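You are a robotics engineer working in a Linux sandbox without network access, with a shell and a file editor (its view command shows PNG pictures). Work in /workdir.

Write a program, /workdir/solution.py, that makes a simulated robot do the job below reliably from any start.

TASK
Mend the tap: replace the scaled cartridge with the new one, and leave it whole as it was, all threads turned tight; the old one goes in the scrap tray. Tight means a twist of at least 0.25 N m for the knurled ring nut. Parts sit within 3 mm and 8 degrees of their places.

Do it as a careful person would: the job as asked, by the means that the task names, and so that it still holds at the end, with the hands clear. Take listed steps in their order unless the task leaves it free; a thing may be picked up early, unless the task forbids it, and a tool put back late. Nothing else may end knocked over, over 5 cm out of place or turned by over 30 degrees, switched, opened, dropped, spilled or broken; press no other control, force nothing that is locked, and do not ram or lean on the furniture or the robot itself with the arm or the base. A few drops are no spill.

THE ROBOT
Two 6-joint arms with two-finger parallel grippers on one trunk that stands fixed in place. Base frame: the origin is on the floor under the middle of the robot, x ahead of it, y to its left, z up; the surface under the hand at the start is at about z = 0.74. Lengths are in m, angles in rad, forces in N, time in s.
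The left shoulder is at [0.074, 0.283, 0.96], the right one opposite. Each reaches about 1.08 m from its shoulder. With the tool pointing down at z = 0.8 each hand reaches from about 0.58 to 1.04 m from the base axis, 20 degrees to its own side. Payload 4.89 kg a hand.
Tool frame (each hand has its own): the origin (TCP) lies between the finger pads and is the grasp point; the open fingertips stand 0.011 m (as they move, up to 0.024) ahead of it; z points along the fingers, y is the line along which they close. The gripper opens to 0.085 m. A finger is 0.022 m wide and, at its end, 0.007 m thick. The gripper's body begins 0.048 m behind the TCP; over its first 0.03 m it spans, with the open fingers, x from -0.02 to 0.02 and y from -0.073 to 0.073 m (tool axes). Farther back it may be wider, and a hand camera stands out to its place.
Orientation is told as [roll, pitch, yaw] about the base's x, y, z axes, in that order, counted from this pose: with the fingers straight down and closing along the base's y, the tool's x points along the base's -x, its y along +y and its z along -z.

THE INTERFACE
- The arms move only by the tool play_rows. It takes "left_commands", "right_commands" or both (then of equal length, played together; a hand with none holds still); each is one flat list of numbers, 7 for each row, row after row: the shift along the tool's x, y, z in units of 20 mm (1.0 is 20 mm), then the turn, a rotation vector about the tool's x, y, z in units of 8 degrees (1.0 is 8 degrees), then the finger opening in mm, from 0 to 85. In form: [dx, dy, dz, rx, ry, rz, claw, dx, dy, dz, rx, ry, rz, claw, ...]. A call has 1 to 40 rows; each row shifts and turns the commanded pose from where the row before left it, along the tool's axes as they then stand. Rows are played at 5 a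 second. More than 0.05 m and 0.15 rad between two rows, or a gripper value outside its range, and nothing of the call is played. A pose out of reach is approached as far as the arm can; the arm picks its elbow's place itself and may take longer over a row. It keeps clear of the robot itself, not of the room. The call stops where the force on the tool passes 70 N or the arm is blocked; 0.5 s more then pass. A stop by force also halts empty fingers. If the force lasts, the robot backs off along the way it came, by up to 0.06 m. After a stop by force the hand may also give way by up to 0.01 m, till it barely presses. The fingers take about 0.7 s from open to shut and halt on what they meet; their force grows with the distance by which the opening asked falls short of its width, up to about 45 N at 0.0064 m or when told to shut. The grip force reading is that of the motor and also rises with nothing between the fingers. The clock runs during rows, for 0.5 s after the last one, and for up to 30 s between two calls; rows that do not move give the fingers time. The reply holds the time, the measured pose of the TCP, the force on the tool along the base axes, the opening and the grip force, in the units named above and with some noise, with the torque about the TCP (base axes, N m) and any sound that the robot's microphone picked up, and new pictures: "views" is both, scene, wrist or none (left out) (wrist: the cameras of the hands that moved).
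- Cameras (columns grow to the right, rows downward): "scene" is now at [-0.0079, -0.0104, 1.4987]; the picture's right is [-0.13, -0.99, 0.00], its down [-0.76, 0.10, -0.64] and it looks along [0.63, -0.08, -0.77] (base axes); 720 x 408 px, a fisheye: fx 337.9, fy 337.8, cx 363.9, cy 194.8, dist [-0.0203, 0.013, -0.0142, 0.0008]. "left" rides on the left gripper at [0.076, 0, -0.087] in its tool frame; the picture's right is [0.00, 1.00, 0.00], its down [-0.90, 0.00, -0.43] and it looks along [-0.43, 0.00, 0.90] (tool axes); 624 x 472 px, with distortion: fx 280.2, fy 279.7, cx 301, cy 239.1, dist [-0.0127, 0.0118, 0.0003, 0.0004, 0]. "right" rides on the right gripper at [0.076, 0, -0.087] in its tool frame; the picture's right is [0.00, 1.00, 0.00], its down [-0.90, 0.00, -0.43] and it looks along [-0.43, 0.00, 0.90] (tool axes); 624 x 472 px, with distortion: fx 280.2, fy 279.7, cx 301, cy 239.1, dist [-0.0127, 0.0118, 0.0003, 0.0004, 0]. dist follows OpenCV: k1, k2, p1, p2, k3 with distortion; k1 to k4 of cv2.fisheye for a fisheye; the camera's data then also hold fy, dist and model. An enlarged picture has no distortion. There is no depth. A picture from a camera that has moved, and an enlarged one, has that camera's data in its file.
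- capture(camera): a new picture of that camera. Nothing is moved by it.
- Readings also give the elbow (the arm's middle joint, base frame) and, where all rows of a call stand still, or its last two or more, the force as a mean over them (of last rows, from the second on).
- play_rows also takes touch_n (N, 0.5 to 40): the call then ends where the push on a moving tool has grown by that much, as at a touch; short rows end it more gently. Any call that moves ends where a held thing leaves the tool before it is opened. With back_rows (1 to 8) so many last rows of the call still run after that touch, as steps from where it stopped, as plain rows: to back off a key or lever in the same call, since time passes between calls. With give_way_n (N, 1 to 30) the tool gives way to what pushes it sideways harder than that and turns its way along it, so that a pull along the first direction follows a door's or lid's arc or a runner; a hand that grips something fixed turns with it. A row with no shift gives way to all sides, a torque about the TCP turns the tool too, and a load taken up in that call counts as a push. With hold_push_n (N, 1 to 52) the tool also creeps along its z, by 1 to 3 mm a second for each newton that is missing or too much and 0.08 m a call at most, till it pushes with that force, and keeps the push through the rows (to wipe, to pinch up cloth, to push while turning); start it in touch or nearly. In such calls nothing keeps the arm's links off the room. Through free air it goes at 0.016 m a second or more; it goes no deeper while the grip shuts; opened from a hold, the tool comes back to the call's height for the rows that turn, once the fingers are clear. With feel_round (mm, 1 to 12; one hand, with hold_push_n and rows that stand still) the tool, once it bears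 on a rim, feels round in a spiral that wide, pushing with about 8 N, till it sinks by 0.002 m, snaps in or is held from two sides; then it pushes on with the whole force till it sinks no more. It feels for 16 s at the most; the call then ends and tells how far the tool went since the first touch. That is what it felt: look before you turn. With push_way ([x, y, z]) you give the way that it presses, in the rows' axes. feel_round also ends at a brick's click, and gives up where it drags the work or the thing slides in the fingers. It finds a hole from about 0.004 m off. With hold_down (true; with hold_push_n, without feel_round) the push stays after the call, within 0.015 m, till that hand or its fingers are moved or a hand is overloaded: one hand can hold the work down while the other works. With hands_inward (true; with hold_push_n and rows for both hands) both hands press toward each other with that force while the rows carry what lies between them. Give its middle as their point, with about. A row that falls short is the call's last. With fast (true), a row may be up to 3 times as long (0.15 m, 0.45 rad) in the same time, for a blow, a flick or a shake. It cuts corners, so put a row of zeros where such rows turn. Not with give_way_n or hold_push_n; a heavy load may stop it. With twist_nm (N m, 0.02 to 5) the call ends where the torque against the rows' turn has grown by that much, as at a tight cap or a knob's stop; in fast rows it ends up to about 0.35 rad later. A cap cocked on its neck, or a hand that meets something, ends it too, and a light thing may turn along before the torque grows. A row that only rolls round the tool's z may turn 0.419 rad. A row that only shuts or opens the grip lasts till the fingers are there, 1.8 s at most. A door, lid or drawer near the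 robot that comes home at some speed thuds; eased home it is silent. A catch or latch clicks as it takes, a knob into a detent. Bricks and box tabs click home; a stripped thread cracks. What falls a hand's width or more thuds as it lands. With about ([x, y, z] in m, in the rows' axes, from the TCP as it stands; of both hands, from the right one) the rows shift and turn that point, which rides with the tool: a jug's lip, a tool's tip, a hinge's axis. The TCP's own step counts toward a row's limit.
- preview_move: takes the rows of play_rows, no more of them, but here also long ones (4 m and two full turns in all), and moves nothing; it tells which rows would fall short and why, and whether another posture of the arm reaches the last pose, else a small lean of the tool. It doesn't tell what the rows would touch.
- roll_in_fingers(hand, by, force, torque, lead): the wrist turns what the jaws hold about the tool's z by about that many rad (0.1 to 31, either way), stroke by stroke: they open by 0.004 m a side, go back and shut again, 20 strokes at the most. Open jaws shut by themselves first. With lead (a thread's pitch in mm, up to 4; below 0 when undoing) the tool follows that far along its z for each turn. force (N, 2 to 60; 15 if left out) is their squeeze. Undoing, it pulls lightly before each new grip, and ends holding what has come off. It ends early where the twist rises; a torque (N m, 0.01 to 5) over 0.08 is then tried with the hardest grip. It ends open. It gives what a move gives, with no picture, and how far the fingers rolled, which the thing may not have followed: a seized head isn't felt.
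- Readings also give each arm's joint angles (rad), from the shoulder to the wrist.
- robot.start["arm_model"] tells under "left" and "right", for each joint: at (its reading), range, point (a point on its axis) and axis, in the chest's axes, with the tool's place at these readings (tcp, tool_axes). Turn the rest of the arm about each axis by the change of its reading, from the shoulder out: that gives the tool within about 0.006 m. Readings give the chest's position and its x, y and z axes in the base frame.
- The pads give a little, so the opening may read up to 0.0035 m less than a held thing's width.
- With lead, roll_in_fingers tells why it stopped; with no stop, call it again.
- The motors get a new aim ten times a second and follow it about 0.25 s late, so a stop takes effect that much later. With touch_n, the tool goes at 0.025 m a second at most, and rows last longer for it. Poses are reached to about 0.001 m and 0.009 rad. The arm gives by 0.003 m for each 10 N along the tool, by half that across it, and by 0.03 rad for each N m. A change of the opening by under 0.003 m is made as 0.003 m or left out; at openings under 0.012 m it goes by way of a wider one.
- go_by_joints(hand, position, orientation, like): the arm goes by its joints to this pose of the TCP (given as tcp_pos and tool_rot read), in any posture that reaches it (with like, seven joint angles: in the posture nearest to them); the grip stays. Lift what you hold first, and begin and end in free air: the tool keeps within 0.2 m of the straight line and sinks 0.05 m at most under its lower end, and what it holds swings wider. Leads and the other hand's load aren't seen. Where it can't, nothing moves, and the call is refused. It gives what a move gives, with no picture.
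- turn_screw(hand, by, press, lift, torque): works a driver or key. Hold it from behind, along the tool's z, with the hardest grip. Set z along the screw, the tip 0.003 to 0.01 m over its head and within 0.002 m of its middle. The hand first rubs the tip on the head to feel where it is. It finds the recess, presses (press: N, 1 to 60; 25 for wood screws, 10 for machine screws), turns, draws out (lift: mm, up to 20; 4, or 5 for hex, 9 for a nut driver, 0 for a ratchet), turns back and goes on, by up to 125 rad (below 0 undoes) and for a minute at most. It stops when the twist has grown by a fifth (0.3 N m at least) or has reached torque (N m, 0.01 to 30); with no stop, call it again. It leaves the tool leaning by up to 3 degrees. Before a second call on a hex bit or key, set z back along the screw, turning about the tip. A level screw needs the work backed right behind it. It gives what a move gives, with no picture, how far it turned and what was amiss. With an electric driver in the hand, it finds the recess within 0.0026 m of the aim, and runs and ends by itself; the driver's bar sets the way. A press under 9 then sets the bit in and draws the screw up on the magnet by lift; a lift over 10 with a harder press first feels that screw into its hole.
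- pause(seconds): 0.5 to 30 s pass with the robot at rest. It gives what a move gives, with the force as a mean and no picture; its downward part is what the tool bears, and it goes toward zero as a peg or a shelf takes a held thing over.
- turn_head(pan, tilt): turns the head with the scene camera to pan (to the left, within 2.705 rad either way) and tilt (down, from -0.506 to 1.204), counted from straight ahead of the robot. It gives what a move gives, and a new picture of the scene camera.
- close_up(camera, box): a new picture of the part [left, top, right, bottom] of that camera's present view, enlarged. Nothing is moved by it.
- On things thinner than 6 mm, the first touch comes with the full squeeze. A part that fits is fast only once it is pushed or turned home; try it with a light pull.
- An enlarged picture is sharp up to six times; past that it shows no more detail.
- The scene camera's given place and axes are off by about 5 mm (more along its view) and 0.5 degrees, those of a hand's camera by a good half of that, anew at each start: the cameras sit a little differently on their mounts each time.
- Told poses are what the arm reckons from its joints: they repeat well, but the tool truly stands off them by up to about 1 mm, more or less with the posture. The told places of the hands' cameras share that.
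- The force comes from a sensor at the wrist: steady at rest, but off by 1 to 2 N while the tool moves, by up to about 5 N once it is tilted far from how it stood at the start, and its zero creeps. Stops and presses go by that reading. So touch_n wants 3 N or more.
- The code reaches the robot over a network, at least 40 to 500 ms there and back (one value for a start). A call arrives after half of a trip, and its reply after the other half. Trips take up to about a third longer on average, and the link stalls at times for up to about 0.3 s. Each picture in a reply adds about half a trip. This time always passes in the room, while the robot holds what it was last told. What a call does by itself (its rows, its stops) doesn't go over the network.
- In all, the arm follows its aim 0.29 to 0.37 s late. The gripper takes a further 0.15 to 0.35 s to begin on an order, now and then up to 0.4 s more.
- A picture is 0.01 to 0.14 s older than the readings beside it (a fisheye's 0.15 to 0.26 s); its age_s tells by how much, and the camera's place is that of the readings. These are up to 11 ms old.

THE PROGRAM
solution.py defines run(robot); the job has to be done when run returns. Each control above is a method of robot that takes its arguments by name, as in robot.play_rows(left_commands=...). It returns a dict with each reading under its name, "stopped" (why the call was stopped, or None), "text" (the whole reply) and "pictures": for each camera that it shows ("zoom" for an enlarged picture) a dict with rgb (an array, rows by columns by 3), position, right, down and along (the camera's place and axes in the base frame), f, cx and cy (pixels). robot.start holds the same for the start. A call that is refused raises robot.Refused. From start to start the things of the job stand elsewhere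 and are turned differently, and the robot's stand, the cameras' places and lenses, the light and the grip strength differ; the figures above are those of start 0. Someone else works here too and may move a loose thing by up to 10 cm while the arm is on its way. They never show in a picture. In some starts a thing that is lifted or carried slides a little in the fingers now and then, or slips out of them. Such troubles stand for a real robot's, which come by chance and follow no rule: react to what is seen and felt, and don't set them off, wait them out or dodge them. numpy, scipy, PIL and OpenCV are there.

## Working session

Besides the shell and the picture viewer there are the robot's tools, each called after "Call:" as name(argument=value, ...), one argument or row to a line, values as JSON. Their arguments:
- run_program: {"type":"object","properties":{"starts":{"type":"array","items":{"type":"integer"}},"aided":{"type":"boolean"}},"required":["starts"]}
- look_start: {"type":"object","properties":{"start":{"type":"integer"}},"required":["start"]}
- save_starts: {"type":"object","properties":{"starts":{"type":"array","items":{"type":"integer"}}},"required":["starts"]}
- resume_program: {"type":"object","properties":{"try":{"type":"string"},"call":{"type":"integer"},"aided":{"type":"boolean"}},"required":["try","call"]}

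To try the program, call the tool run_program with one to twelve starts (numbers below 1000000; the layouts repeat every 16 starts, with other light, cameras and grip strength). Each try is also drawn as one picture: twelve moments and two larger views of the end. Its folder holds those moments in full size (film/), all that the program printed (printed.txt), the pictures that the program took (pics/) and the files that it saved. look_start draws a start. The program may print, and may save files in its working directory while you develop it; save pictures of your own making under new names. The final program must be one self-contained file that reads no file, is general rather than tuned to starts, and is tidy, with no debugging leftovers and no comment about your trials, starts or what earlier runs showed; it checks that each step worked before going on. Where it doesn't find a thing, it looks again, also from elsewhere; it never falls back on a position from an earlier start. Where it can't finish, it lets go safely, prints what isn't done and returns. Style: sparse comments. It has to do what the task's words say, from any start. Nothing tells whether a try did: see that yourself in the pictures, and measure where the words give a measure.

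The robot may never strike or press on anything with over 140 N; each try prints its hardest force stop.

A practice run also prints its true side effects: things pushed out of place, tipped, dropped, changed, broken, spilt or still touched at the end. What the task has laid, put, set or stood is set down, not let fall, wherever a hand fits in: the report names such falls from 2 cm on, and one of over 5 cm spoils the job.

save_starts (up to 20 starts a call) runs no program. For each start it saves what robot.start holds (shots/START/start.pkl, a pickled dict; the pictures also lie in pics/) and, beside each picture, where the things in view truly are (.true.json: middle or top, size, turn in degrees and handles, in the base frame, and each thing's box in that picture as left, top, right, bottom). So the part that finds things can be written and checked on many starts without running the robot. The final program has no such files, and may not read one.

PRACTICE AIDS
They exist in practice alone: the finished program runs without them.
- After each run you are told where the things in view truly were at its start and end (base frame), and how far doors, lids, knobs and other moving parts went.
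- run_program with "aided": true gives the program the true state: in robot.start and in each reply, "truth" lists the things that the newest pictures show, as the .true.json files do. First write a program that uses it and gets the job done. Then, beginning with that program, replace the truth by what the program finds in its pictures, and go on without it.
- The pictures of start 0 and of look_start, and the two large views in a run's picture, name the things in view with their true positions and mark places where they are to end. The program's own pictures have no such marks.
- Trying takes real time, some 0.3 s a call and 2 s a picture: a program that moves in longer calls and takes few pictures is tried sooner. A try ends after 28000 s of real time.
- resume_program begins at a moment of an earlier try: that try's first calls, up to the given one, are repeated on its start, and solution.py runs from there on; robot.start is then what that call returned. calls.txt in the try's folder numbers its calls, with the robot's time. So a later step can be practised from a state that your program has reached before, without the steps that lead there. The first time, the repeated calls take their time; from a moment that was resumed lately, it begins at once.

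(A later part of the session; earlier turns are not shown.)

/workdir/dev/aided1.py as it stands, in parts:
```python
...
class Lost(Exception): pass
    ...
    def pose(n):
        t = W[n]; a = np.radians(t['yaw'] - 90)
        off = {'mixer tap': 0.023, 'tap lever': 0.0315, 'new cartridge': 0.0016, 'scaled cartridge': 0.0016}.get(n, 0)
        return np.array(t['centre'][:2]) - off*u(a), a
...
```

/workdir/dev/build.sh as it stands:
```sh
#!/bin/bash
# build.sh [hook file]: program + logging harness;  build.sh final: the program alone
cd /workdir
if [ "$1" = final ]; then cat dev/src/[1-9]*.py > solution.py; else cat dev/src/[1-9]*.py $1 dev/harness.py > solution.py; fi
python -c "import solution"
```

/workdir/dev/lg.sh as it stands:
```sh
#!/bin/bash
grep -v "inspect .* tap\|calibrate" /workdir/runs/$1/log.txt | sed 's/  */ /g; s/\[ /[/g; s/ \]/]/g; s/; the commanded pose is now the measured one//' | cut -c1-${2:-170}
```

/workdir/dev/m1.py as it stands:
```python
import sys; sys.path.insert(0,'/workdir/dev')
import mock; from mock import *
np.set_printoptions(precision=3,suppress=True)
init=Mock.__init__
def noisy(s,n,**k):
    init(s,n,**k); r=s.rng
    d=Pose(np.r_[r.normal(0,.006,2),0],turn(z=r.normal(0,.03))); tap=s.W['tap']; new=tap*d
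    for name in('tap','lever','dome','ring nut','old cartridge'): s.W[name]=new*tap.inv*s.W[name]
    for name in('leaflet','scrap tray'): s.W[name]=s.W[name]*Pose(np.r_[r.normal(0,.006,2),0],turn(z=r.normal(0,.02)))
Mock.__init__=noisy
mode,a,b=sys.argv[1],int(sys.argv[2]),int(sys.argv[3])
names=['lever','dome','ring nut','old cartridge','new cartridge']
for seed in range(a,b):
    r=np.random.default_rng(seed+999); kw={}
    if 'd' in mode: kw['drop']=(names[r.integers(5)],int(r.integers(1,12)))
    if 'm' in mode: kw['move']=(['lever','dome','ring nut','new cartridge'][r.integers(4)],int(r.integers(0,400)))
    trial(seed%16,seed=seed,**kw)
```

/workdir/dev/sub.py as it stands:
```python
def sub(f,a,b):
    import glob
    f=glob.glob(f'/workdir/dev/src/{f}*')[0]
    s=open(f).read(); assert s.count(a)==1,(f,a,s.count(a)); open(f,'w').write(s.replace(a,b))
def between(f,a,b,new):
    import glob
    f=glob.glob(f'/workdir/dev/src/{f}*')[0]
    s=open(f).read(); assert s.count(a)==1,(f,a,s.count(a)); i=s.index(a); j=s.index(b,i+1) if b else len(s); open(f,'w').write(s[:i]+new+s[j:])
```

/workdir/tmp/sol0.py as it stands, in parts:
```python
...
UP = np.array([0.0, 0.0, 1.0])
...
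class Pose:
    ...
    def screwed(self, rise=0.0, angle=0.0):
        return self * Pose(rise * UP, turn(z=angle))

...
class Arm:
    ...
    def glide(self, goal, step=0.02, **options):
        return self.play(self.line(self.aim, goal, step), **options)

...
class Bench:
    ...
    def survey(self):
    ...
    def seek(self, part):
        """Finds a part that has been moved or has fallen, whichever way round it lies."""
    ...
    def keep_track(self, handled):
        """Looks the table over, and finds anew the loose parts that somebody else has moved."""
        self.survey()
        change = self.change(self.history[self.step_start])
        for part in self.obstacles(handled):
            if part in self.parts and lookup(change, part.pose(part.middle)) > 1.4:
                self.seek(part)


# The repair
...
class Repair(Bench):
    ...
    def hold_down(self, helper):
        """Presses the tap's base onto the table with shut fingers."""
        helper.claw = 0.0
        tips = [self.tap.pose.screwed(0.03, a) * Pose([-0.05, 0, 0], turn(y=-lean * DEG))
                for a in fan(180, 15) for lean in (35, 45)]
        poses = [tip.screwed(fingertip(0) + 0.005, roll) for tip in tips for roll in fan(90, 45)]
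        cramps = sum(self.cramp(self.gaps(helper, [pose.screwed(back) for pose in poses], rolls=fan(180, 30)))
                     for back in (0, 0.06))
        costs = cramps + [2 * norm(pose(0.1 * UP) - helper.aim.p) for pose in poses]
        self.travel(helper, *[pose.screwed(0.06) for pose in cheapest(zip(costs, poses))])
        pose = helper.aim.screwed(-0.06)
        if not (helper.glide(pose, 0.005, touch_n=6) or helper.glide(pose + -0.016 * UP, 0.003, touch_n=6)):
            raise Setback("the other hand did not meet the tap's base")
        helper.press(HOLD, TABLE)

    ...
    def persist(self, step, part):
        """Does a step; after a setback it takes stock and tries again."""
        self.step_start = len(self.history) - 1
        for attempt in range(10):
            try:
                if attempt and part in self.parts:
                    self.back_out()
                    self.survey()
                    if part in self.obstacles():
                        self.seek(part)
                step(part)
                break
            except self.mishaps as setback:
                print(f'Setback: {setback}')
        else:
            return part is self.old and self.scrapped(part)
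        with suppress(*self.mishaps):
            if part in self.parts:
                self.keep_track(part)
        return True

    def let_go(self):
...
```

```bash
cd /workdir && dev/lg.sh 059_start22 150 | grep -B22 -A14 "passed its limit" | head -70; grep -n "force on the" -B8 runs/059_start22/rows.txt | cut -c1-190 | head; grep -n "stopped in row 12" -B8 runs/059_start22/rows.txt | cut -c1-190 | head -24
```

```text
[225 463s] choose_grip new cartridge left [658.9 222.2 791.5] yaw -11 tilt 0 0.02 
[230 474s] inspect left new cartridge 0.59 err [0.6 -0.2 1.1] yaw -1.5 tilt 0.2/0 
[230 474s] find_lug left new cartridge err [0.6 -0.3 0.7] yaw -1.5 tilt 0.0/0 
[230 474s] choose_grip new cartridge left [660.1 223.3 791.5] yaw -12 tilt 0 0.02 
[234 484s] == offer left new cartridge
[237 488s] glance left tap 0.39 err [0.8 -0.1 -1.1] yaw 0.0 tilt 1.0/0 off [1.7 0.9 0.1] 
[238 488s] check_load left 0.57 seen [0.5 -0.2 -46.1] [-0.2 0. -7.5] held [0. 0. -47.5] [0. 0. -7.5] err [-0.5 0. 0.3] yaw -0.7 tilt 0.3/0 
[240 496s] lower left 8.5 at [672.2 -24.9 896.] 
[244 502s] press left z 0.8884 F 33.8
[252 514s] press left z 0.9281 F 26.9
[254 518s] prove_seat left new cartridge 0.0 
[259 532s] measure_tap left err [0.3 -1.2 0.] yaw 0.1 tilt 0.0/0 at [673. -25.1] 28.1 
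[265 540s] == fit ring nut
[265 540s] choose_grip ring nut left [575. 105. 764.5] yaw -31 tilt 0 0.02 
[265 540s] choose_grip ring nut left [575. 105. 764.5] yaw -31 tilt 0 0.02 
[271 555s] inspect left ring nut 0.54 err [-0.4 -0.7 0.] yaw 29.5 tilt 0.0/0 
[271 555s] choose_grip ring nut left [575.6 104.3 764.5] yaw -31 tilt 0 0.02 
[275 565s] == offer left ring nut
[278 572s] glance left tap 0.29 err [-0.5 -0.9 -0.5] yaw 0.3 tilt 0.3/0 off [-0.7 0.3 0.1] 
[279 572s] check_load left 0.59 seen [-0.9 0.1 -23.5] [-0.2 -0.2 60.] held [0. 0. -24.5] [0. 0. 60.] err [0.6 -0.4 -0.2] yaw 30.0 tilt 0.3/0 
[282 581s] lower left 5.9 at [672.7 -24.3 884.9] 
[282 581s] == screw_on left ring nut
[285 589s] ! {'stopped': 'stopped in row 12 (right hand): the force on the tool passed its limit at 70 N (the readings are from after the stop)'}
[285 589s] PRINT Setback: the right arm was stopped: stopped in row 12 (right hand): the force on the tool passed its limit at 70 N (the readings are 
[295 605s] == fit ring nut
[295 605s] == offer left ring nut
[298 614s] glance left tap 0.28 err [-0.5 -0.8 -0.5] yaw -0.2 tilt 0.3/0 off [-2.6 1.2 0.1] 
[299 614s] check_load left 0.58 seen [0.4 0.2 -27.8] [-0.4 -0.8 60.] held [0.2 0.3 -27.6] [-0.4 -0.8 60.] err [-0.2 -1. 0.9] yaw 30.3 tilt 0.7/1 
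[301 622s] lower left 11.1 at [673.7 -25.1 893.2] 
[301 622s] == screw_on left ring nut
[306 632s] press right z 0.7960 F 16.7
[307 634s] press left z 0.8932 F 4.5
[310 642s] press right z 0.7960 F 16.7
[314 650s] press left z 0.8835 F 4.9
[318 656s] press right z 0.7960 F 16.8
[338 681s] tighten left False 0.01 
[339 683s] press right z 0.7960 F 17.0
[342 688s] press left z 0.8828 F 4.5
86-118 251.6 measure_tap/inspect right n=1 claw=68 [0.6778,-0.0212,0.9432] [0.005,0.004,3.114] [0.0,0.2,-0.1] [-0.04,0.02,0.0] 0.0684 0.0 other [0.2, -0.9, -0.5] None
87-120 257.0 measure_tap/inspect right n=19 claw=68 [0.6779,-0.0213,0.9432] [-0.002,0.002,0.499] [-0.1,0.1,0.1] [-0.01,0.0,0.0] 0.0684 0.0 other [0.2, -1.0, -0.5] None
88-121 258.2 measure_tap/inspect right n=1 claw=68 [0.6779,-0.0213,0.9432] [-0.002,0.002,0.501] [-0.1,0.2,0.1] [-0.02,0.01,0.0] 0.0684 0.0 other [0.2, -0.9, -0.5] None
89-123 260.1 take_off/pick right n=1 claw=68 [0.6779,-0.0213,0.9432] [-0.002,0.002,0.501] [-0.1,0.6,-0.1] [-0.07,0.0,0.01] 0.0684 0.1 other [0.1, -0.6, -0.4] None
90-124 263.7 take_off/pick right n=13 claw=68 [0.6777,-0.0212,0.8794] [-0.002,0.003,0.501] [-0.4,0.6,0.2] [-0.08,-0.03,0.02] 0.0684 0.0 other [0.2, -0.8, -0.5] None
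91-125 265.2 take_off/pick right n=1 claw=39 [0.6776,-0.021,0.8796] [0.0,0.002,0.501] [-0.9,1.2,0.9] [-0.03,-0.08,0.02] 0.0484 37.5 other [0.0, -1.1, -0.5] None
92-126 268.6 pick/hold_down left n=11 claw=0 [0.6531,0.0771,0.8431] [-0.003,-0.613,-1.333] [1.0,-1.1,-1.3] [0.01,0.12,-0.09] 0.0 26.6 other [-0.3, 2.3, -0.3] None
93-127 269.8 pick/hold_down left n=1 claw=0 [0.6544,0.0776,0.843] [-0.003,-0.613,-1.333] [0.6,-1.3,-1.2] [0.04,0.07,-0.04] 0.0 26.3 other [0.6, -0.8, 0.2] None
94:128 273.5 pick/hold_down left n=12 claw=0 [0.6632,0.0449,0.7962] [-0.003,-0.613,-1.333] [1.4,-1.4,-0.9] [0.06,0.19,-0.11] 0.0 26.9 other [-2.9, 1.9, -0.2] stopped in row 12 (left hand):
--
213-275 564.8 fit/pick left n=6 claw=43 [0.5751,0.1039,0.8319] [-0.002,0.007,-0.55] [-0.4,0.1,-0.6] [-0.01,-0.04,-0.03] 0.0484 20.7 other [-0.6, 0.5, -0.3] None
214-276 570.4 fit/offer left n=22 claw=43 [0.6724,-0.0251,0.9508] [0.004,-0.003,2.164] [-0.7,-0.3,-0.6] [0.08,-0.06,0.0] 0.0484 20.9 other [-0.4, 0.3, 0.2] None
215-277 571.5 fit/offer left n=1 claw=43 [0.6737,-0.0254,0.9514] [0.004,-0.003,2.164] [-1.1,-0.5,-0.6] [0.1,-0.12,-0.01] 0.0484 20.3 other [-0.3, 0.6, 0.2] None
216-280 573.8 offer/lower left n=1 claw=43 [0.6736,-0.0254,0.9513] [0.004,-0.003,2.164] [-1.0,-0.4,-0.2] [0.09,-0.12,-0.02] 0.0484 20.7 other [-0.2, 0.4, 0.0] None
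217-281 575.0 offer/lower left n=1 claw=43 [0.6727,-0.0254,0.9512] [0.004,-0.003,2.164] [-0.9,0.2,-0.2] [0.0,-0.11,-0.02] 0.0484 20.7 other [-0.3, 0.7, -0.1] None
218-282 580.7 offer/lower left n=35 claw=43 [0.6727,-0.0243,0.8849] [0.004,-0.003,2.164] [-0.9,0.5,1.6] [-0.02,-0.05,0.0] 0.0484 20.3 other [-0.1, 0.3, 0.0] stopped in row 25 (left hand):
219-283 584.0 screw_on/hold_down right n=11 claw=0 [0.695,-0.1235,0.8432] [-0.004,-0.612,1.804] [-1.2,0.1,-0.4] [-0.02,-0.1,-0.11] 0.0 33.8 other [-1.4, 3.0, 1.7] None
220-284 585.2 screw_on/hold_down right n=1 claw=0 [0.696,-0.1239,0.8429] [-0.004,-0.612,1.804] [-1.0,-0.1,-0.7] [0.02,-0.06,-0.1] 0.0 33.4 other [-0.8, 3.6, 1.4] None
221:285 588.6 screw_on/hold_down right n=12 claw=0 [0.6895,-0.0923,0.7963] [-0.002,-0.613,1.803] [-1.0,0.2,-0.3] [-0.05,-0.08,-0.08] 0.0021 2.0 other [0.1, 0.5, 0.3] stopped in row 12 (right
--
382-479 980.7 fit/pick left n=1 claw=68 [0.7743,0.1411,0.8298] [0.002,0.0,0.515] [-0.6,0.2,-0.2] [-0.01,-0.07,-0.04] 0.0671 0.0 other [0.1, 0.3, -0.3] None
383-480 984.5 fit/pick left n=14 claw=68 [0.7747,0.1408,0.7629] [0.002,0.002,0.515] [-0.4,0.3,0.0] [-0.03,-0.04,-0.01] 0.0671 0.0 other [0.3, 0.5, -0.4] None
384-481 986.3 fit/pick left n=1 claw=42 [0.7747,0.1407,0.763] [0.002,0.0,0.515] [-0.4,-0.1,0.6] [0.0,-0.04,-0.01] 0.0476 19.2 other [-0.1, 0.7, -0.6] None
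385-482 988.4 fit/pick left n=6 claw=42 [0.7738,0.1408,0.8302] [0.002,0.002,0.515] [-0.6,-0.3,-1.7] [0.02,-0.05,-0.04] 0.0476 19.2 other [0.2, 0.5, -0.4] None
```

```bash
cd /workdir && dev/lg.sh 059_start30 150 | grep -B16 -A14 "met something" | head -80
```

```text
[295 595s] inspect left new cartridge 0.59 err [0. 0.2 1.5] yaw -0.4 tilt 0.2/0 
[295 595s] find_lug left new cartridge err [0. 0.2 0.7] yaw -0.5 tilt 0.0/0 
[295 595s] choose_grip new cartridge left [795.7 330.3 791.5] yaw 27 tilt 0 0.02 
[299 604s] == offer left new cartridge
[302 609s] glance left tap 0.35 err [0.9 -0.7 -1.2] yaw -0.6 tilt 0.9/0 off [0.9 0.1 0.1] 
[303 609s] check_load left 0.56 seen [-0.8 0.5 -52.5] [0.2 0.6 7.5] held [-0.4 0.1 -52.4] [0.2 0.6 7.5] err [-0.3 -0.3 0.9] yaw -3.5 tilt 0.9/1 
[305 615s] lower left 7.5 at [797.9 16.4 899.9] 
[309 621s] press left z 0.8889 F 25.8
[317 635s] press left z 0.9274 F 26.7
[319 638s] prove_seat left new cartridge 0.0 
[324 649s] measure_tap left err [0.1 -0.2 0.] yaw -0.2 tilt 0.0/0 at [797.5 16.7] -47.2 
[330 655s] == fit ring nut
[330 655s] choose_grip ring nut left [680. 90. 764.5] yaw -17 tilt 0 0.02 
[330 655s] choose_grip ring nut left [680. 90. 764.5] yaw -17 tilt 0 0.02 
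[336 670s] inspect left ring nut 0.57 err [0.2 -0.4 0.6] yaw 59.5 tilt 0.1/0 
[336 670s] choose_grip ring nut left [680.2 89.6 764.5] yaw -17 tilt 0 0.02 
[339 677s] PRINT Setback: the fingers met something on their way to the ring nut
[348 687s] == seek ring nut
[348 687s] likely_places ring nut [(0.68, 0.15), (0.66, 0.21), (0.73, 0.11), (0.68, 0.09), (0.76, -0.17), (0.8, 0.02), (0.84, 0.19), (0.75, 0.07), (0.
[356 704s] look_for ring nut [680. 145.] 0.17 (0.17) err [-20.9 101.6 -4.5] yaw -72.9 tilt 4.6/0 
[363 736s] look_for ring nut [660. 205.] 0.17 (0.16) err [-21.2 102.2 -5.3] yaw 107.0 tilt 1.7/0 (old truth) 
[369 763s] look_for ring nut [725. 105.] 0.52 (0.52) err [0.6 -0.4 1.6] yaw 107.0 tilt 0.5/0 
[369 763s] == fit ring nut
[369 763s] choose_grip ring nut left [680.5 89.7 766.3] yaw -30 tilt 1 0.02 
[369 763s] choose_grip ring nut left [680.5 89.7 766.3] yaw -30 tilt 1 0.02 
[374 773s] inspect left ring nut 0.57 err [0.3 -0.2 0.7] yaw 107.0 tilt 0.1/0 
[374 773s] choose_grip ring nut left [680.3 89.8 764.5] yaw -30 tilt 0 0.02 
[377 779s] PRINT Setback: the fingers met something on their way to the ring nut
[386 789s] == seek ring nut
[386 789s] likely_places ring nut [(0.67, 0.17), (0.72, 0.13), (0.68, 0.09), (0.66, 0.23), (0.79, 0.15), (0.8, 0.02), (0.84, 0.19), (0.75, 0.07), (0.7
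[395 812s] look_for ring nut [670. 165.] 0.00 (0.16) err [-23.3 101.2 -8.4] yaw 107.1 tilt 10.6/0 (old truth) 
[401 840s] look_for ring nut [720. 125.] 0.57 (0.57) err [0.4 -0.2 0.6] yaw 107.0 tilt 0.1/0 
[401 840s] == fit ring nut
[401 840s] choose_grip ring nut left [680.4 89.8 765.2] yaw -0 tilt 0 0.02 
[401 840s] choose_grip ring nut left [680.4 89.8 765.2] yaw -0 tilt 0 0.02 
[407 852s] inspect left ring nut 0.63 err [0.4 -0.3 0.4] yaw 107.0 tilt 0.2/0 
[407 852s] choose_grip ring nut left [680.4 89.7 764.5] yaw -0 tilt 0 0.02 
[412 862s] == offer left ring nut
[414 867s] glance left tap 0.27 err [-1. 1.6 -1.1] yaw 0.1 tilt 0.7/0 off [-1.2 1.7 0.1] 
[415 867s] check_load left 0.61 seen [0. -0.1 -24.1] [0.1 -0.3 0.] held [0. 0. -24.5] [0. 0. 0.] err [-0.2 0.1 0.2] yaw 107.3 tilt 0.3/0 
[418 876s] lower left 6.1 at [797.4 16.8 885.1] 
[418 876s] == screw_on left ring nut
```

```bash
cd /workdir && awk '$1>=333 && $1<=342 || $1>=374 && $1<=380 || $1>=408 && $1<=411' runs/059_start30/rows.txt | cut -c1-200; grep -E "^ *(339|377)\b" runs/059_start30/calls.txt | cut -c1-500; dev/lg.sh 059_start30 150 | grep -E "lower|DROP|PRINT|== "| head -50
```

```text
334 669.2 pick/inspect left n=19 claw=68 [0.6804,0.0902,0.821] [0.0,0.003,-0.309] [-0.3,-0.2,-0.5] [0.02,-0.05,0.02] 0.0683 0.1 other [-1.2, -0.5, -0.5] None
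335 670.3 pick/inspect left n=1 claw=68 [0.6792,0.0893,0.8203] [0.002,0.003,-0.307] [-0.5,-0.1,-0.6] [0.01,-0.07,0.02] 0.0683 0.0 other [-1.2, -0.7, -0.4] None
337 672.0 fit/pick left n=1 claw=68 [0.6795,0.0895,0.8317] [0.0,0.003,-0.307] [-0.7,0.2,-0.8] [-0.04,-0.09,0.0] 0.0683 0.0 other [-1.3, -0.6, -0.6] None
338 673.1 fit/pick left n=1 claw=68 [0.6805,0.0896,0.8317] [0.0,0.003,-0.307] [-0.4,-0.3,-0.4] [0.02,-0.05,0.01] 0.0683 0.2 other [-1.3, -0.9, -0.6] None
339 677.0 fit/pick left n=14 claw=68 [0.6804,0.0891,0.7683] [0.003,0.003,-0.307] [-1.1,-0.6,1.2] [-0.02,-0.1,0.03] 0.0683 0.1 other [-1.3, -0.6, -0.4] stopped in row 14 (left hand):
340 678.1 persist/back_out left n=1 claw=68 [0.6804,0.0892,0.7684] [0.002,0.003,-0.307] [-0.9,-0.4,1.1] [-0.07,-0.11,0.01] 0.0683 0.2 other [-1.2, -0.8, -0.5] None
341 679.5 persist/back_out left n=1 claw=80 [0.6804,0.0892,0.7684] [0.002,0.003,-0.307] [-0.4,0.4,0.1] [-0.08,-0.04,0.03] 0.0803 0.1 other [-0.9, -0.6, -0.4] None
342 681.3 persist/back_out left n=4 claw=80 [0.6802,0.0895,0.8348] [0.002,0.003,-0.307] [-0.3,0.0,-1.2] [-0.01,-0.04,0.01] 0.0803 0.1 other [-1.1, -0.7, -0.5] None
375 774.2 fit/pick left n=1 claw=68 [0.6795,0.089,0.8321] [-0.003,-0.007,-0.529] [-0.8,-0.5,-0.6] [0.05,-0.12,0.02] 0.0683 0.0 other [-2.1, -0.6, 0.2] None
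376 775.3 fit/pick left n=1 claw=68 [0.6807,0.0904,0.8314] [0.003,-0.001,-0.52] [-1.1,-0.5,-0.4] [0.07,-0.17,0.01] 0.0683 0.0 other [-2.4, -0.7, 0.3] None
377 779.1 fit/pick left n=14 claw=68 [0.6809,0.0901,0.7679] [0.005,-0.001,-0.52] [-1.4,-0.6,1.2] [0.02,-0.2,0.02] 0.0683 0.1 other [-1.7, -1.0, 0.0] stopped in row 14 (left hand):
378 780.2 persist/back_out left n=1 claw=68 [0.681,0.0902,0.768] [0.003,-0.001,-0.52] [-1.3,-0.6,1.1] [0.01,-0.18,0.03] 0.0683 0.1 other [-1.8, -0.9, 0.0] None
379 781.4 persist/back_out left n=1 claw=80 [0.6811,0.0901,0.7681] [0.0,0.005,-0.52] [-1.4,-0.4,0.3] [0.02,-0.21,0.01] 0.0803 0.1 other [-1.9, -0.9, 0.0] None
380 783.1 persist/back_out left n=4 claw=80 [0.681,0.0905,0.8353] [0.0,0.002,-0.52] [-1.2,-0.3,-0.5] [0.02,-0.18,0.01] 0.0803 0.1 other [-1.7, -0.9, 0.2] None
408 853.3 fit/pick left n=1 claw=68 [0.6808,0.0894,0.8323] [-0.002,0.002,0.002] [-0.8,0.2,-0.6] [-0.05,-0.11,-0.01] 0.0683 0.2 other [-1.0, -1.1, 0.1] None
409 854.4 fit/pick left n=1 claw=68 [0.6808,0.0893,0.831] [-0.002,0.003,0.002] [-0.3,-0.4,-0.8] [0.04,-0.04,0.01] 0.0683 0.1 other [-1.0, -0.8, 0.1] None
410 858.0 fit/pick left n=14 claw=68 [0.6803,0.089,0.7642] [-0.002,0.003,0.002] [-1.0,-0.3,0.2] [0.03,-0.13,0.0] 0.0683 0.0 other [-1.0, -0.9, 0.1] None
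411 860.2 fit/pick left n=1 claw=43 [0.6803,0.0889,0.7642] [-0.002,0.002,0.002] [-1.0,-0.3,0.2] [0.02,-0.12,0.01] 0.0499 40.8 other [-1.1, -0.8, 0.1] None
339 677.0 s play_rows
377 779.1 s play_rows
[8 8s] == take_off lever
[22 45s] DROP slide lever 0.015
[32 62s] PRINT Setback: the lever slipped out of the fingers
[41 72s] == seek lever
[61 133s] == take_off lever
[71 165s] == hand_over right
[89 208s] lower left -1.3 at [714.4 174.7 769.7] 
[106 238s] lower left -0.1 at [714.9 175. 763.1] 
[115 247s] == take_off dome
[131 284s] DROP slide dome 0.008
[146 312s] lower left 1.2 at [840. 194.8 772.5] 
[155 321s] == take_off ring nut
[187 397s] DROP slide ring nut -0.011
[203 430s] lower left 4.7 at [680.4 89.3 761.1] 
[212 439s] == scrap old cartridge
[228 476s] DROP out old cartridge
[231 480s] PRINT Setback: slid off (hook)
[244 498s] == seek old cartridge
[252 518s] == scrap old cartridge
[280 572s] lower left 1.6 at [713.1 -200.2 794.5] 
[289 583s] == fit new cartridge
[299 604s] == offer left new cartridge
[305 615s] lower left 7.5 at [797.9 16.4 899.9] 
[330 655s] == fit ring nut
[339 677s] PRINT Setback: the fingers met something on their way to the ring nut
[348 687s] == seek ring nut
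[369 763s] == fit ring nut
[377 779s] PRINT Setback: the fingers met something on their way to the ring nut
[386 789s] == seek ring nut
[401 840s] == fit ring nut
[412 862s] == offer left ring nut
[418 876s] lower left 6.1 at [797.4 16.8 885.1] 
[418 876s] == screw_on left ring nut
[475 986s] == seek lever
[484 1011s] == fit dome
[494 1032s] == offer left dome
[501 1046s] lower left 1.4 at [797.3 17.4 878.7] 
[523 1082s] == fit lever
[534 1107s] == offer left lever
[541 1118s] lower left 11.3 at [797.5 17.1 924.5] 
```

View /workdir/runs/059_start30/film.png

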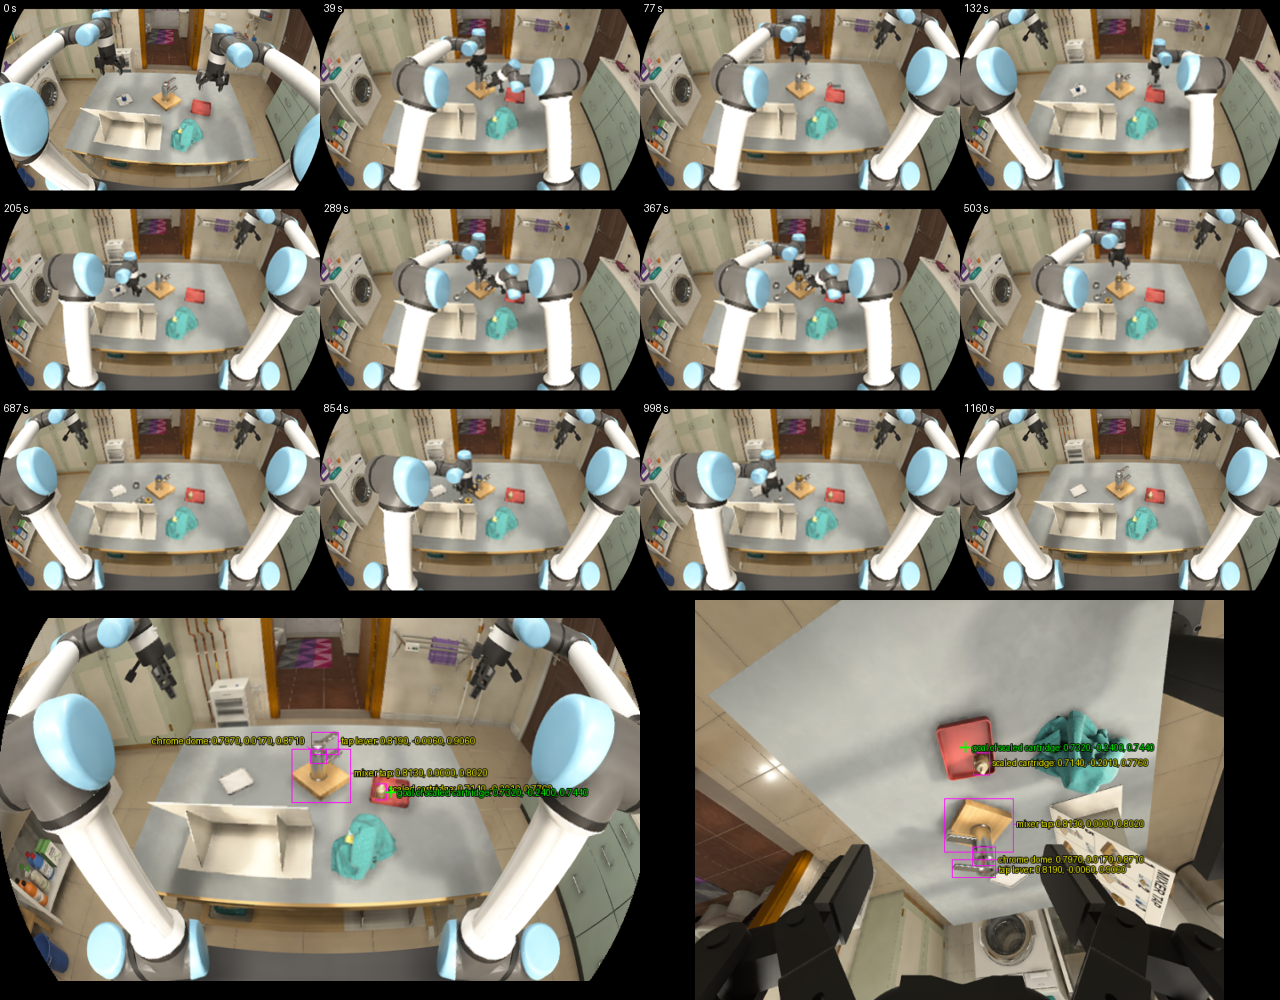

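```bash
cd /workdir && dev/lg.sh 059_start30 150 | grep -A4 "seek lever" | tail -4; PYTHONPATH=dev python - <<'EOF'
from sub import *
sub(5, "tips = [self.tap.pose.screwed(0.03, a)", "tips = [self.tap.pose.screwed(0.036, a)")
sub(5, "helper.glide(pose + -0.016 * UP, 0.003, touch_n=6)", "helper.glide(pose + -0.022 * UP, 0.002, touch_n=6)")
sub(4, '''        """Looks the table over, and finds anew the loose parts that somebody else has moved."""
        self.survey()
''', '''        """Finds anew the other loose parts, if they have been moved during this step."""
''')
sub(4, """> 1.4:
                self.seek(part)""", """> 1.4:
                with suppress(*self.mishaps):
                    self.seek(part)""")
sub(5, """                        self.seek(part)
""", """                        self.seek(part)
                        self.keep_track(part)
""")
sub(5, """            if part in self.parts:
                self.keep_track(part)
""", """            if part in self.parts:
                self.survey()
                self.keep_track(part)
""")
EOF
dev/build.sh; timeout 550 python dev/m1.py n 0 6 2>&1 | tail -12
```

```text
[475 986s] likely_places lever [(0.67, 0.17), (0.72, 0.13), (0.72, 0.18), (0.66, 0.23), (0.84, 0.15), (0.84, 0.19), (0.79, 0.34), (0.8, 0.02), (0.75, 
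[484 1011s] look_for lever [670. 165.] 0.34 (0.34) err [-0.5 0.8 -0.5] yaw -0.1 tilt 2.1/0 
[484 1011s] == fit dome
[484 1011s] choose_grip dome left [840. 195. 765.3] yaw -17 tilt 0 0.02 
0 OK  t=678 calls=245 pics=76 cpu=6 {'seed': 0} | 0
1 OK  t=674 calls=254 pics=76 cpu=7 {'seed': 1} | 0
2 OK  t=661 calls=245 pics=76 cpu=7 {'seed': 2} | 0
3 OK  t=674 calls=245 pics=76 cpu=6 {'seed': 3} | 0
4 OK  t=658 calls=243 pics=74 cpu=6 {'seed': 4} | 0
5 OK  t=651 calls=241 pics=72 cpu=7 {'seed': 5} | 0
```

```bash
cd /workdir && cat tmp/most.py; dev/build.sh tmp/most.py
```

```text
MOST = 8
```

Call:
run_program(
  starts=[5003,83,89,90,91,92,93,94,95],
  aided=true,
)

```text
start 5003: the program ran to its end; ended at 847 s after 427 calls; force stops 0; side effects: none; picture: runs/060_start5003/film.png
truly, at the start (base frame, m): mixer tap middle [0.764, -0.138, 0.802], turned 76.0 degrees; new cartridge middle [0.647, 0.188, 0.776], turned 99.0 degrees; chrome dome middle [0.742, -0.132, 0.871], turned 76.0 degrees; tap lever middle [0.773, -0.14, 0.906], turned 76.0 degrees; tap scrap top [0.699, -0.346, 0.744], turned 96.0 degrees; leaflet middle [0.417, 0.171, 0.873], turned 95.0 degrees; scrap tray middle [0.699, -0.346, 0.754], turned 96.0 degrees; white spares dish middle [0.645, 0.187, 0.746], turned 99.0 degrees; small teal t-shirt middle [0.397, -0.271, 0.777], its own corners (two of the hem, then the upper outer ends) [[0.327, -0.272, 0.742], [0.382, -0.273, 0.741], [0.424, -0.365, 0.741], [0.337, -0.19, 0.745]], the middle of its top edge [0.488, -0.278, 0.741], 20% lying open
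truly, at the end (base frame, m): mixer tap middle [0.764, -0.138, 0.802], turned 75.0 degrees; new cartridge middle [0.744, -0.133, 0.872], turned 76.0 degrees; chrome dome middle [0.742, -0.132, 0.871], turned 79.0 degrees; tap lever middle [0.773, -0.14, 0.906], turned 76.0 degrees; scaled cartridge middle [0.699, -0.35, 0.776], turned 76.0 degrees; tap scrap top [0.699, -0.346, 0.744], turned 96.0 degrees
Setback: the ring nut is not where it was last seen

start 83: the program ran to its end; ended at 825 s after 401 calls; force stops 0; side effects: none; picture: runs/060_start83/film.png
truly, at the start (base frame, m): mixer tap middle [0.7, 0.125, 0.802], turned 69.0 degrees; new cartridge middle [0.657, 0.359, 0.776], turned 70.0 degrees; chrome dome middle [0.679, 0.133, 0.871], turned 69.0 degrees; tap lever middle [0.708, 0.122, 0.906], turned 69.0 degrees; tap scrap top [0.692, -0.179, 0.744], turned 75.0 degrees; scrap tray middle [0.692, -0.179, 0.754], turned 75.0 degrees; leaflet middle [0.406, 0.329, 0.873], turned 87.0 degrees; small teal t-shirt middle [0.397, -0.071, 0.777], its own corners (two of the hem, then the upper outer ends) [[0.327, -0.072, 0.742], [0.382, -0.073, 0.741], [0.424, -0.165, 0.741], [0.337, 0.01, 0.745]], the middle of its top edge [0.488, -0.078, 0.741], 20% lying open
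truly, at the end (base frame, m): mixer tap middle [0.7, 0.125, 0.802], turned 69.0 degrees; new cartridge middle [0.68, 0.133, 0.872], turned 68.0 degrees; chrome dome middle [0.679, 0.134, 0.871], turned 68.0 degrees; tap lever middle [0.708, 0.122, 0.906], turned 68.0 degrees; scaled cartridge middle [0.696, -0.184, 0.776], turned 69.0 degrees; tap scrap top [0.692, -0.179, 0.744], turned 75.0 degrees
Setback: the fingers missed the lever

start 89: the program ran to its end; ended at 719 s after 377 calls; force stops 0; side effects: none; picture: runs/060_start89/film.png
truly, at the start (base frame, m): mixer tap middle [0.715, -0.007, 0.802], turned 81.0 degrees; new cartridge middle [0.703, 0.289, 0.776], turned 82.0 degrees; chrome dome middle [0.693, -0.004, 0.871], turned 81.0 degrees; tap lever middle [0.724, -0.009, 0.906], turned 81.0 degrees; tap scrap top [0.69, -0.302, 0.744], turned 114.0 degrees; scrap tray middle [0.69, -0.302, 0.754], turned 114.0 degrees; white spares dish middle [0.702, 0.289, 0.746], turned 82.0 degrees; leaflet middle [0.422, 0.213, 0.873], turned 96.0 degrees; small teal t-shirt middle [0.447, -0.171, 0.777], its own corners (two of the hem, then the upper outer ends) [[0.377, -0.172, 0.742], [0.432, -0.173, 0.741], [0.474, -0.265, 0.741], [0.387, -0.09, 0.745]], the middle of its top edge [0.538, -0.178, 0.741], 20% lying open
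truly, at the end (base frame, m): mixer tap middle [0.715, -0.007, 0.802], turned 81.0 degrees; new cartridge middle [0.694, -0.004, 0.872], turned 81.0 degrees; chrome dome middle [0.693, -0.004, 0.871], turned 81.0 degrees; tap lever middle [0.724, -0.008, 0.906], turned 82.0 degrees; scaled cartridge middle [0.691, -0.302, 0.776], turned 81.0 degrees; tap scrap top [0.69, -0.302, 0.744], turned 114.0 degrees

start 90: the program ran to its end; ended at 743 s after 396 calls; force stops 0; side effects: none; picture: runs/060_start90/film.png
truly, at the start (base frame, m): mixer tap middle [0.736, 0.005, 0.802], turned 112.0 degrees; new cartridge middle [0.744, 0.201, 0.776], turned 82.0 degrees; chrome dome middle [0.714, -0.004, 0.871], turned 112.0 degrees; tap lever middle [0.744, 0.008, 0.906], turned 112.0 degrees; tap scrap top [0.628, -0.196, 0.744], turned 88.0 degrees; leaflet middle [0.428, 0.238, 0.873], turned 89.0 degrees; small teal t-shirt middle [0.447, -0.171, 0.777], its own corners (two of the hem, then the upper outer ends) [[0.377, -0.172, 0.742], [0.431, -0.173, 0.741], [0.474, -0.266, 0.741], [0.387, -0.09, 0.745]], the middle of its top edge [0.538, -0.178, 0.741], 20% lying open; scrap tray middle [0.628, -0.196, 0.754], turned 88.0 degrees; white spares dish middle [0.742, 0.201, 0.746], turned 82.0 degrees
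truly, at the end (base frame, m): mixer tap middle [0.735, 0.004, 0.802], turned 112.0 degrees; new cartridge middle [0.716, -0.004, 0.872], turned 112.0 degrees; chrome dome middle [0.714, -0.004, 0.871], turned 111.0 degrees; tap lever middle [0.744, 0.008, 0.906], turned 112.0 degrees; scaled cartridge middle [0.631, -0.198, 0.776], turned 135.0 degrees; tap scrap top [0.628, -0.196, 0.744], turned 88.0 degrees

start 91: the program ran to its end; ended at 778 s after 402 calls; force stops 0; side effects: none; picture: runs/060_start91/film.png
truly, at the start (base frame, m): mixer tap middle [0.764, -0.138, 0.802], turned 76.0 degrees; new cartridge middle [0.647, 0.188, 0.776], turned 99.0 degrees; chrome dome middle [0.742, -0.132, 0.871], turned 76.0 degrees; tap lever middle [0.773, -0.14, 0.906], turned 76.0 degrees; tap scrap top [0.699, -0.346, 0.744], turned 96.0 degrees; leaflet middle [0.418, 0.171, 0.873], turned 95.0 degrees; white spares dish middle [0.645, 0.187, 0.746], turned 99.0 degrees; scrap tray middle [0.699, -0.346, 0.754], turned 96.0 degrees; small teal t-shirt middle [0.397, -0.271, 0.777], its own corners (two of the hem, then the upper outer ends) [[0.327, -0.272, 0.742], [0.382, -0.273, 0.741], [0.424, -0.365, 0.741], [0.337, -0.19, 0.745]], the middle of its top edge [0.488, -0.278, 0.741], 20% lying open
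truly, at the end (base frame, m): mixer tap middle [0.764, -0.138, 0.802], turned 76.0 degrees; new cartridge middle [0.744, -0.133, 0.872], turned 79.0 degrees; chrome dome middle [0.742, -0.132, 0.871], turned 76.0 degrees; tap lever middle [0.773, -0.14, 0.907], turned 76.0 degrees; scaled cartridge middle [0.699, -0.349, 0.776], turned 76.0 degrees; tap scrap top [0.699, -0.346, 0.744], turned 96.0 degrees

start 92: the program ran to its end; ended at 727 s after 373 calls; force stops 0; side effects: none; picture: runs/060_start92/film.png
truly, at the start (base frame, m): mixer tap middle [0.762, 0.076, 0.802], turned 100.0 degrees; new cartridge middle [0.771, 0.295, 0.776], turned 85.0 degrees; chrome dome middle [0.74, 0.072, 0.871], turned 100.0 degrees; tap lever middle [0.771, 0.077, 0.906], turned 100.0 degrees; tap scrap top [0.769, -0.108, 0.744], turned 90.0 degrees; leaflet middle [0.491, 0.284, 0.873], turned 88.0 degrees; small teal t-shirt middle [0.497, -0.121, 0.777], its own corners (two of the hem, then the upper outer ends) [[0.427, -0.122, 0.742], [0.481, -0.123, 0.741], [0.524, -0.216, 0.741], [0.437, -0.04, 0.745]], the middle of its top edge [0.588, -0.128, 0.741], 20% lying open
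truly, at the end (base frame, m): mixer tap middle [0.792, 0.068, 0.802], turned 100.0 degrees; new cartridge middle [0.771, 0.065, 0.872], turned 101.0 degrees; chrome dome middle [0.769, 0.064, 0.871], turned 99.0 degrees; tap lever middle [0.8, 0.07, 0.906], turned 101.0 degrees; scaled cartridge middle [0.772, -0.116, 0.776], turned 101.0 degrees; tap scrap top [0.769, -0.108, 0.744], turned 90.0 degrees; leaflet middle [0.491, 0.284, 0.873], turned 88.0 degrees

start 93: the program ran to its end; ended at 675 s after 387 calls; force stops 0; side effects: none; picture: runs/060_start93/film.png
truly, at the start (base frame, m): mixer tap middle [0.739, -0.109, 0.802], turned 103.0 degrees; new cartridge middle [0.761, 0.072, 0.776], turned 74.0 degrees; chrome dome middle [0.716, -0.114, 0.871], turned 103.0 degrees; tap lever middle [0.747, -0.107, 0.906], turned 103.0 degrees; tap scrap top [0.792, -0.358, 0.744], turned 85.0 degrees; leaflet middle [0.493, 0.193, 0.873], turned 96.0 degrees; small teal t-shirt middle [0.497, -0.221, 0.777], its own corners (two of the hem, then the upper outer ends) [[0.427, -0.222, 0.742], [0.482, -0.223, 0.741], [0.524, -0.315, 0.741], [0.437, -0.14, 0.745]], the middle of its top edge [0.588, -0.228, 0.741], 20% lying open; scrap tray middle [0.792, -0.358, 0.754], turned 85.0 degrees
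truly, at the end (base frame, m): mixer tap middle [0.738, -0.109, 0.802], turned 102.0 degrees; new cartridge middle [0.718, -0.114, 0.872], turned 99.0 degrees; chrome dome middle [0.716, -0.114, 0.871], turned 102.0 degrees; tap lever middle [0.747, -0.107, 0.906], turned 103.0 degrees; scaled cartridge middle [0.791, -0.361, 0.776], turned 102.0 degrees; tap scrap top [0.792, -0.358, 0.744], turned 85.0 degrees

start 94: the program ran to its end; ended at 646 s after 377 calls; force stops 0; side effects: none; picture: runs/060_start94/film.png
truly, at the start (base frame, m): mixer tap middle [0.813, 0.0, 0.802], turned 43.0 degrees; new cartridge middle [0.797, 0.331, 0.776], turned 125.0 degrees; chrome dome middle [0.797, 0.017, 0.871], turned 43.0 degrees; tap lever middle [0.819, -0.006, 0.906], turned 43.0 degrees; tap scrap top [0.734, -0.24, 0.744], turned 76.0 degrees; leaflet middle [0.499, 0.242, 0.873], turned 88.0 degrees; small teal t-shirt middle [0.497, -0.121, 0.777], its own corners (two of the hem, then the upper outer ends) [[0.427, -0.122, 0.742], [0.481, -0.123, 0.741], [0.524, -0.216, 0.741], [0.437, -0.04, 0.745]], the middle of its top edge [0.588, -0.128, 0.741], 20% lying open; white spares dish middle [0.796, 0.33, 0.746], turned 125.0 degrees; scrap tray middle [0.734, -0.24, 0.754], turned 76.0 degrees
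truly, at the end (base frame, m): mixer tap middle [0.814, 0.0, 0.802], turned 43.0 degrees; new cartridge middle [0.799, 0.016, 0.872], turned 41.0 degrees; chrome dome middle [0.798, 0.017, 0.871], turned 43.0 degrees; tap lever middle [0.819, -0.006, 0.906], turned 43.0 degrees; scaled cartridge middle [0.722, -0.202, 0.776], turned 43.0 degrees; tap scrap top [0.734, -0.24, 0.744], turned 76.0 degrees

start 95: the program ran to its end; ended at 671 s after 411 calls; force stops 0; side effects: none; picture: runs/060_start95/film.png
truly, at the start (base frame, m): mixer tap middle [0.848, 0.04, 0.802], turned 104.0 degrees; new cartridge middle [0.8, 0.237, 0.776], turned 100.0 degrees; chrome dome middle [0.826, 0.035, 0.871], turned 104.0 degrees; tap lever middle [0.856, 0.042, 0.906], turned 104.0 degrees; tap scrap top [0.929, -0.165, 0.744], turned 124.0 degrees; leaflet middle [0.528, 0.211, 0.873], turned 79.0 degrees; small teal t-shirt middle [0.547, -0.171, 0.777], its own corners (two of the hem, then the upper outer ends) [[0.477, -0.172, 0.742], [0.531, -0.173, 0.741], [0.574, -0.266, 0.741], [0.487, -0.09, 0.745]], the middle of its top edge [0.638, -0.178, 0.741], 20% lying open
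truly, at the end (base frame, m): mixer tap middle [0.848, 0.04, 0.802], turned 104.0 degrees; new cartridge middle [0.827, 0.035, 0.872], turned 106.0 degrees; chrome dome middle [0.826, 0.035, 0.871], turned 104.0 degrees; tap lever middle [0.856, 0.042, 0.906], turned 103.0 degrees; scaled cartridge middle [0.931, -0.168, 0.776], turned 105.0 degrees; tap scrap top [0.929, -0.165, 0.744], turned 124.0 degrees
Setback: no hand can get at the old cartridge
```

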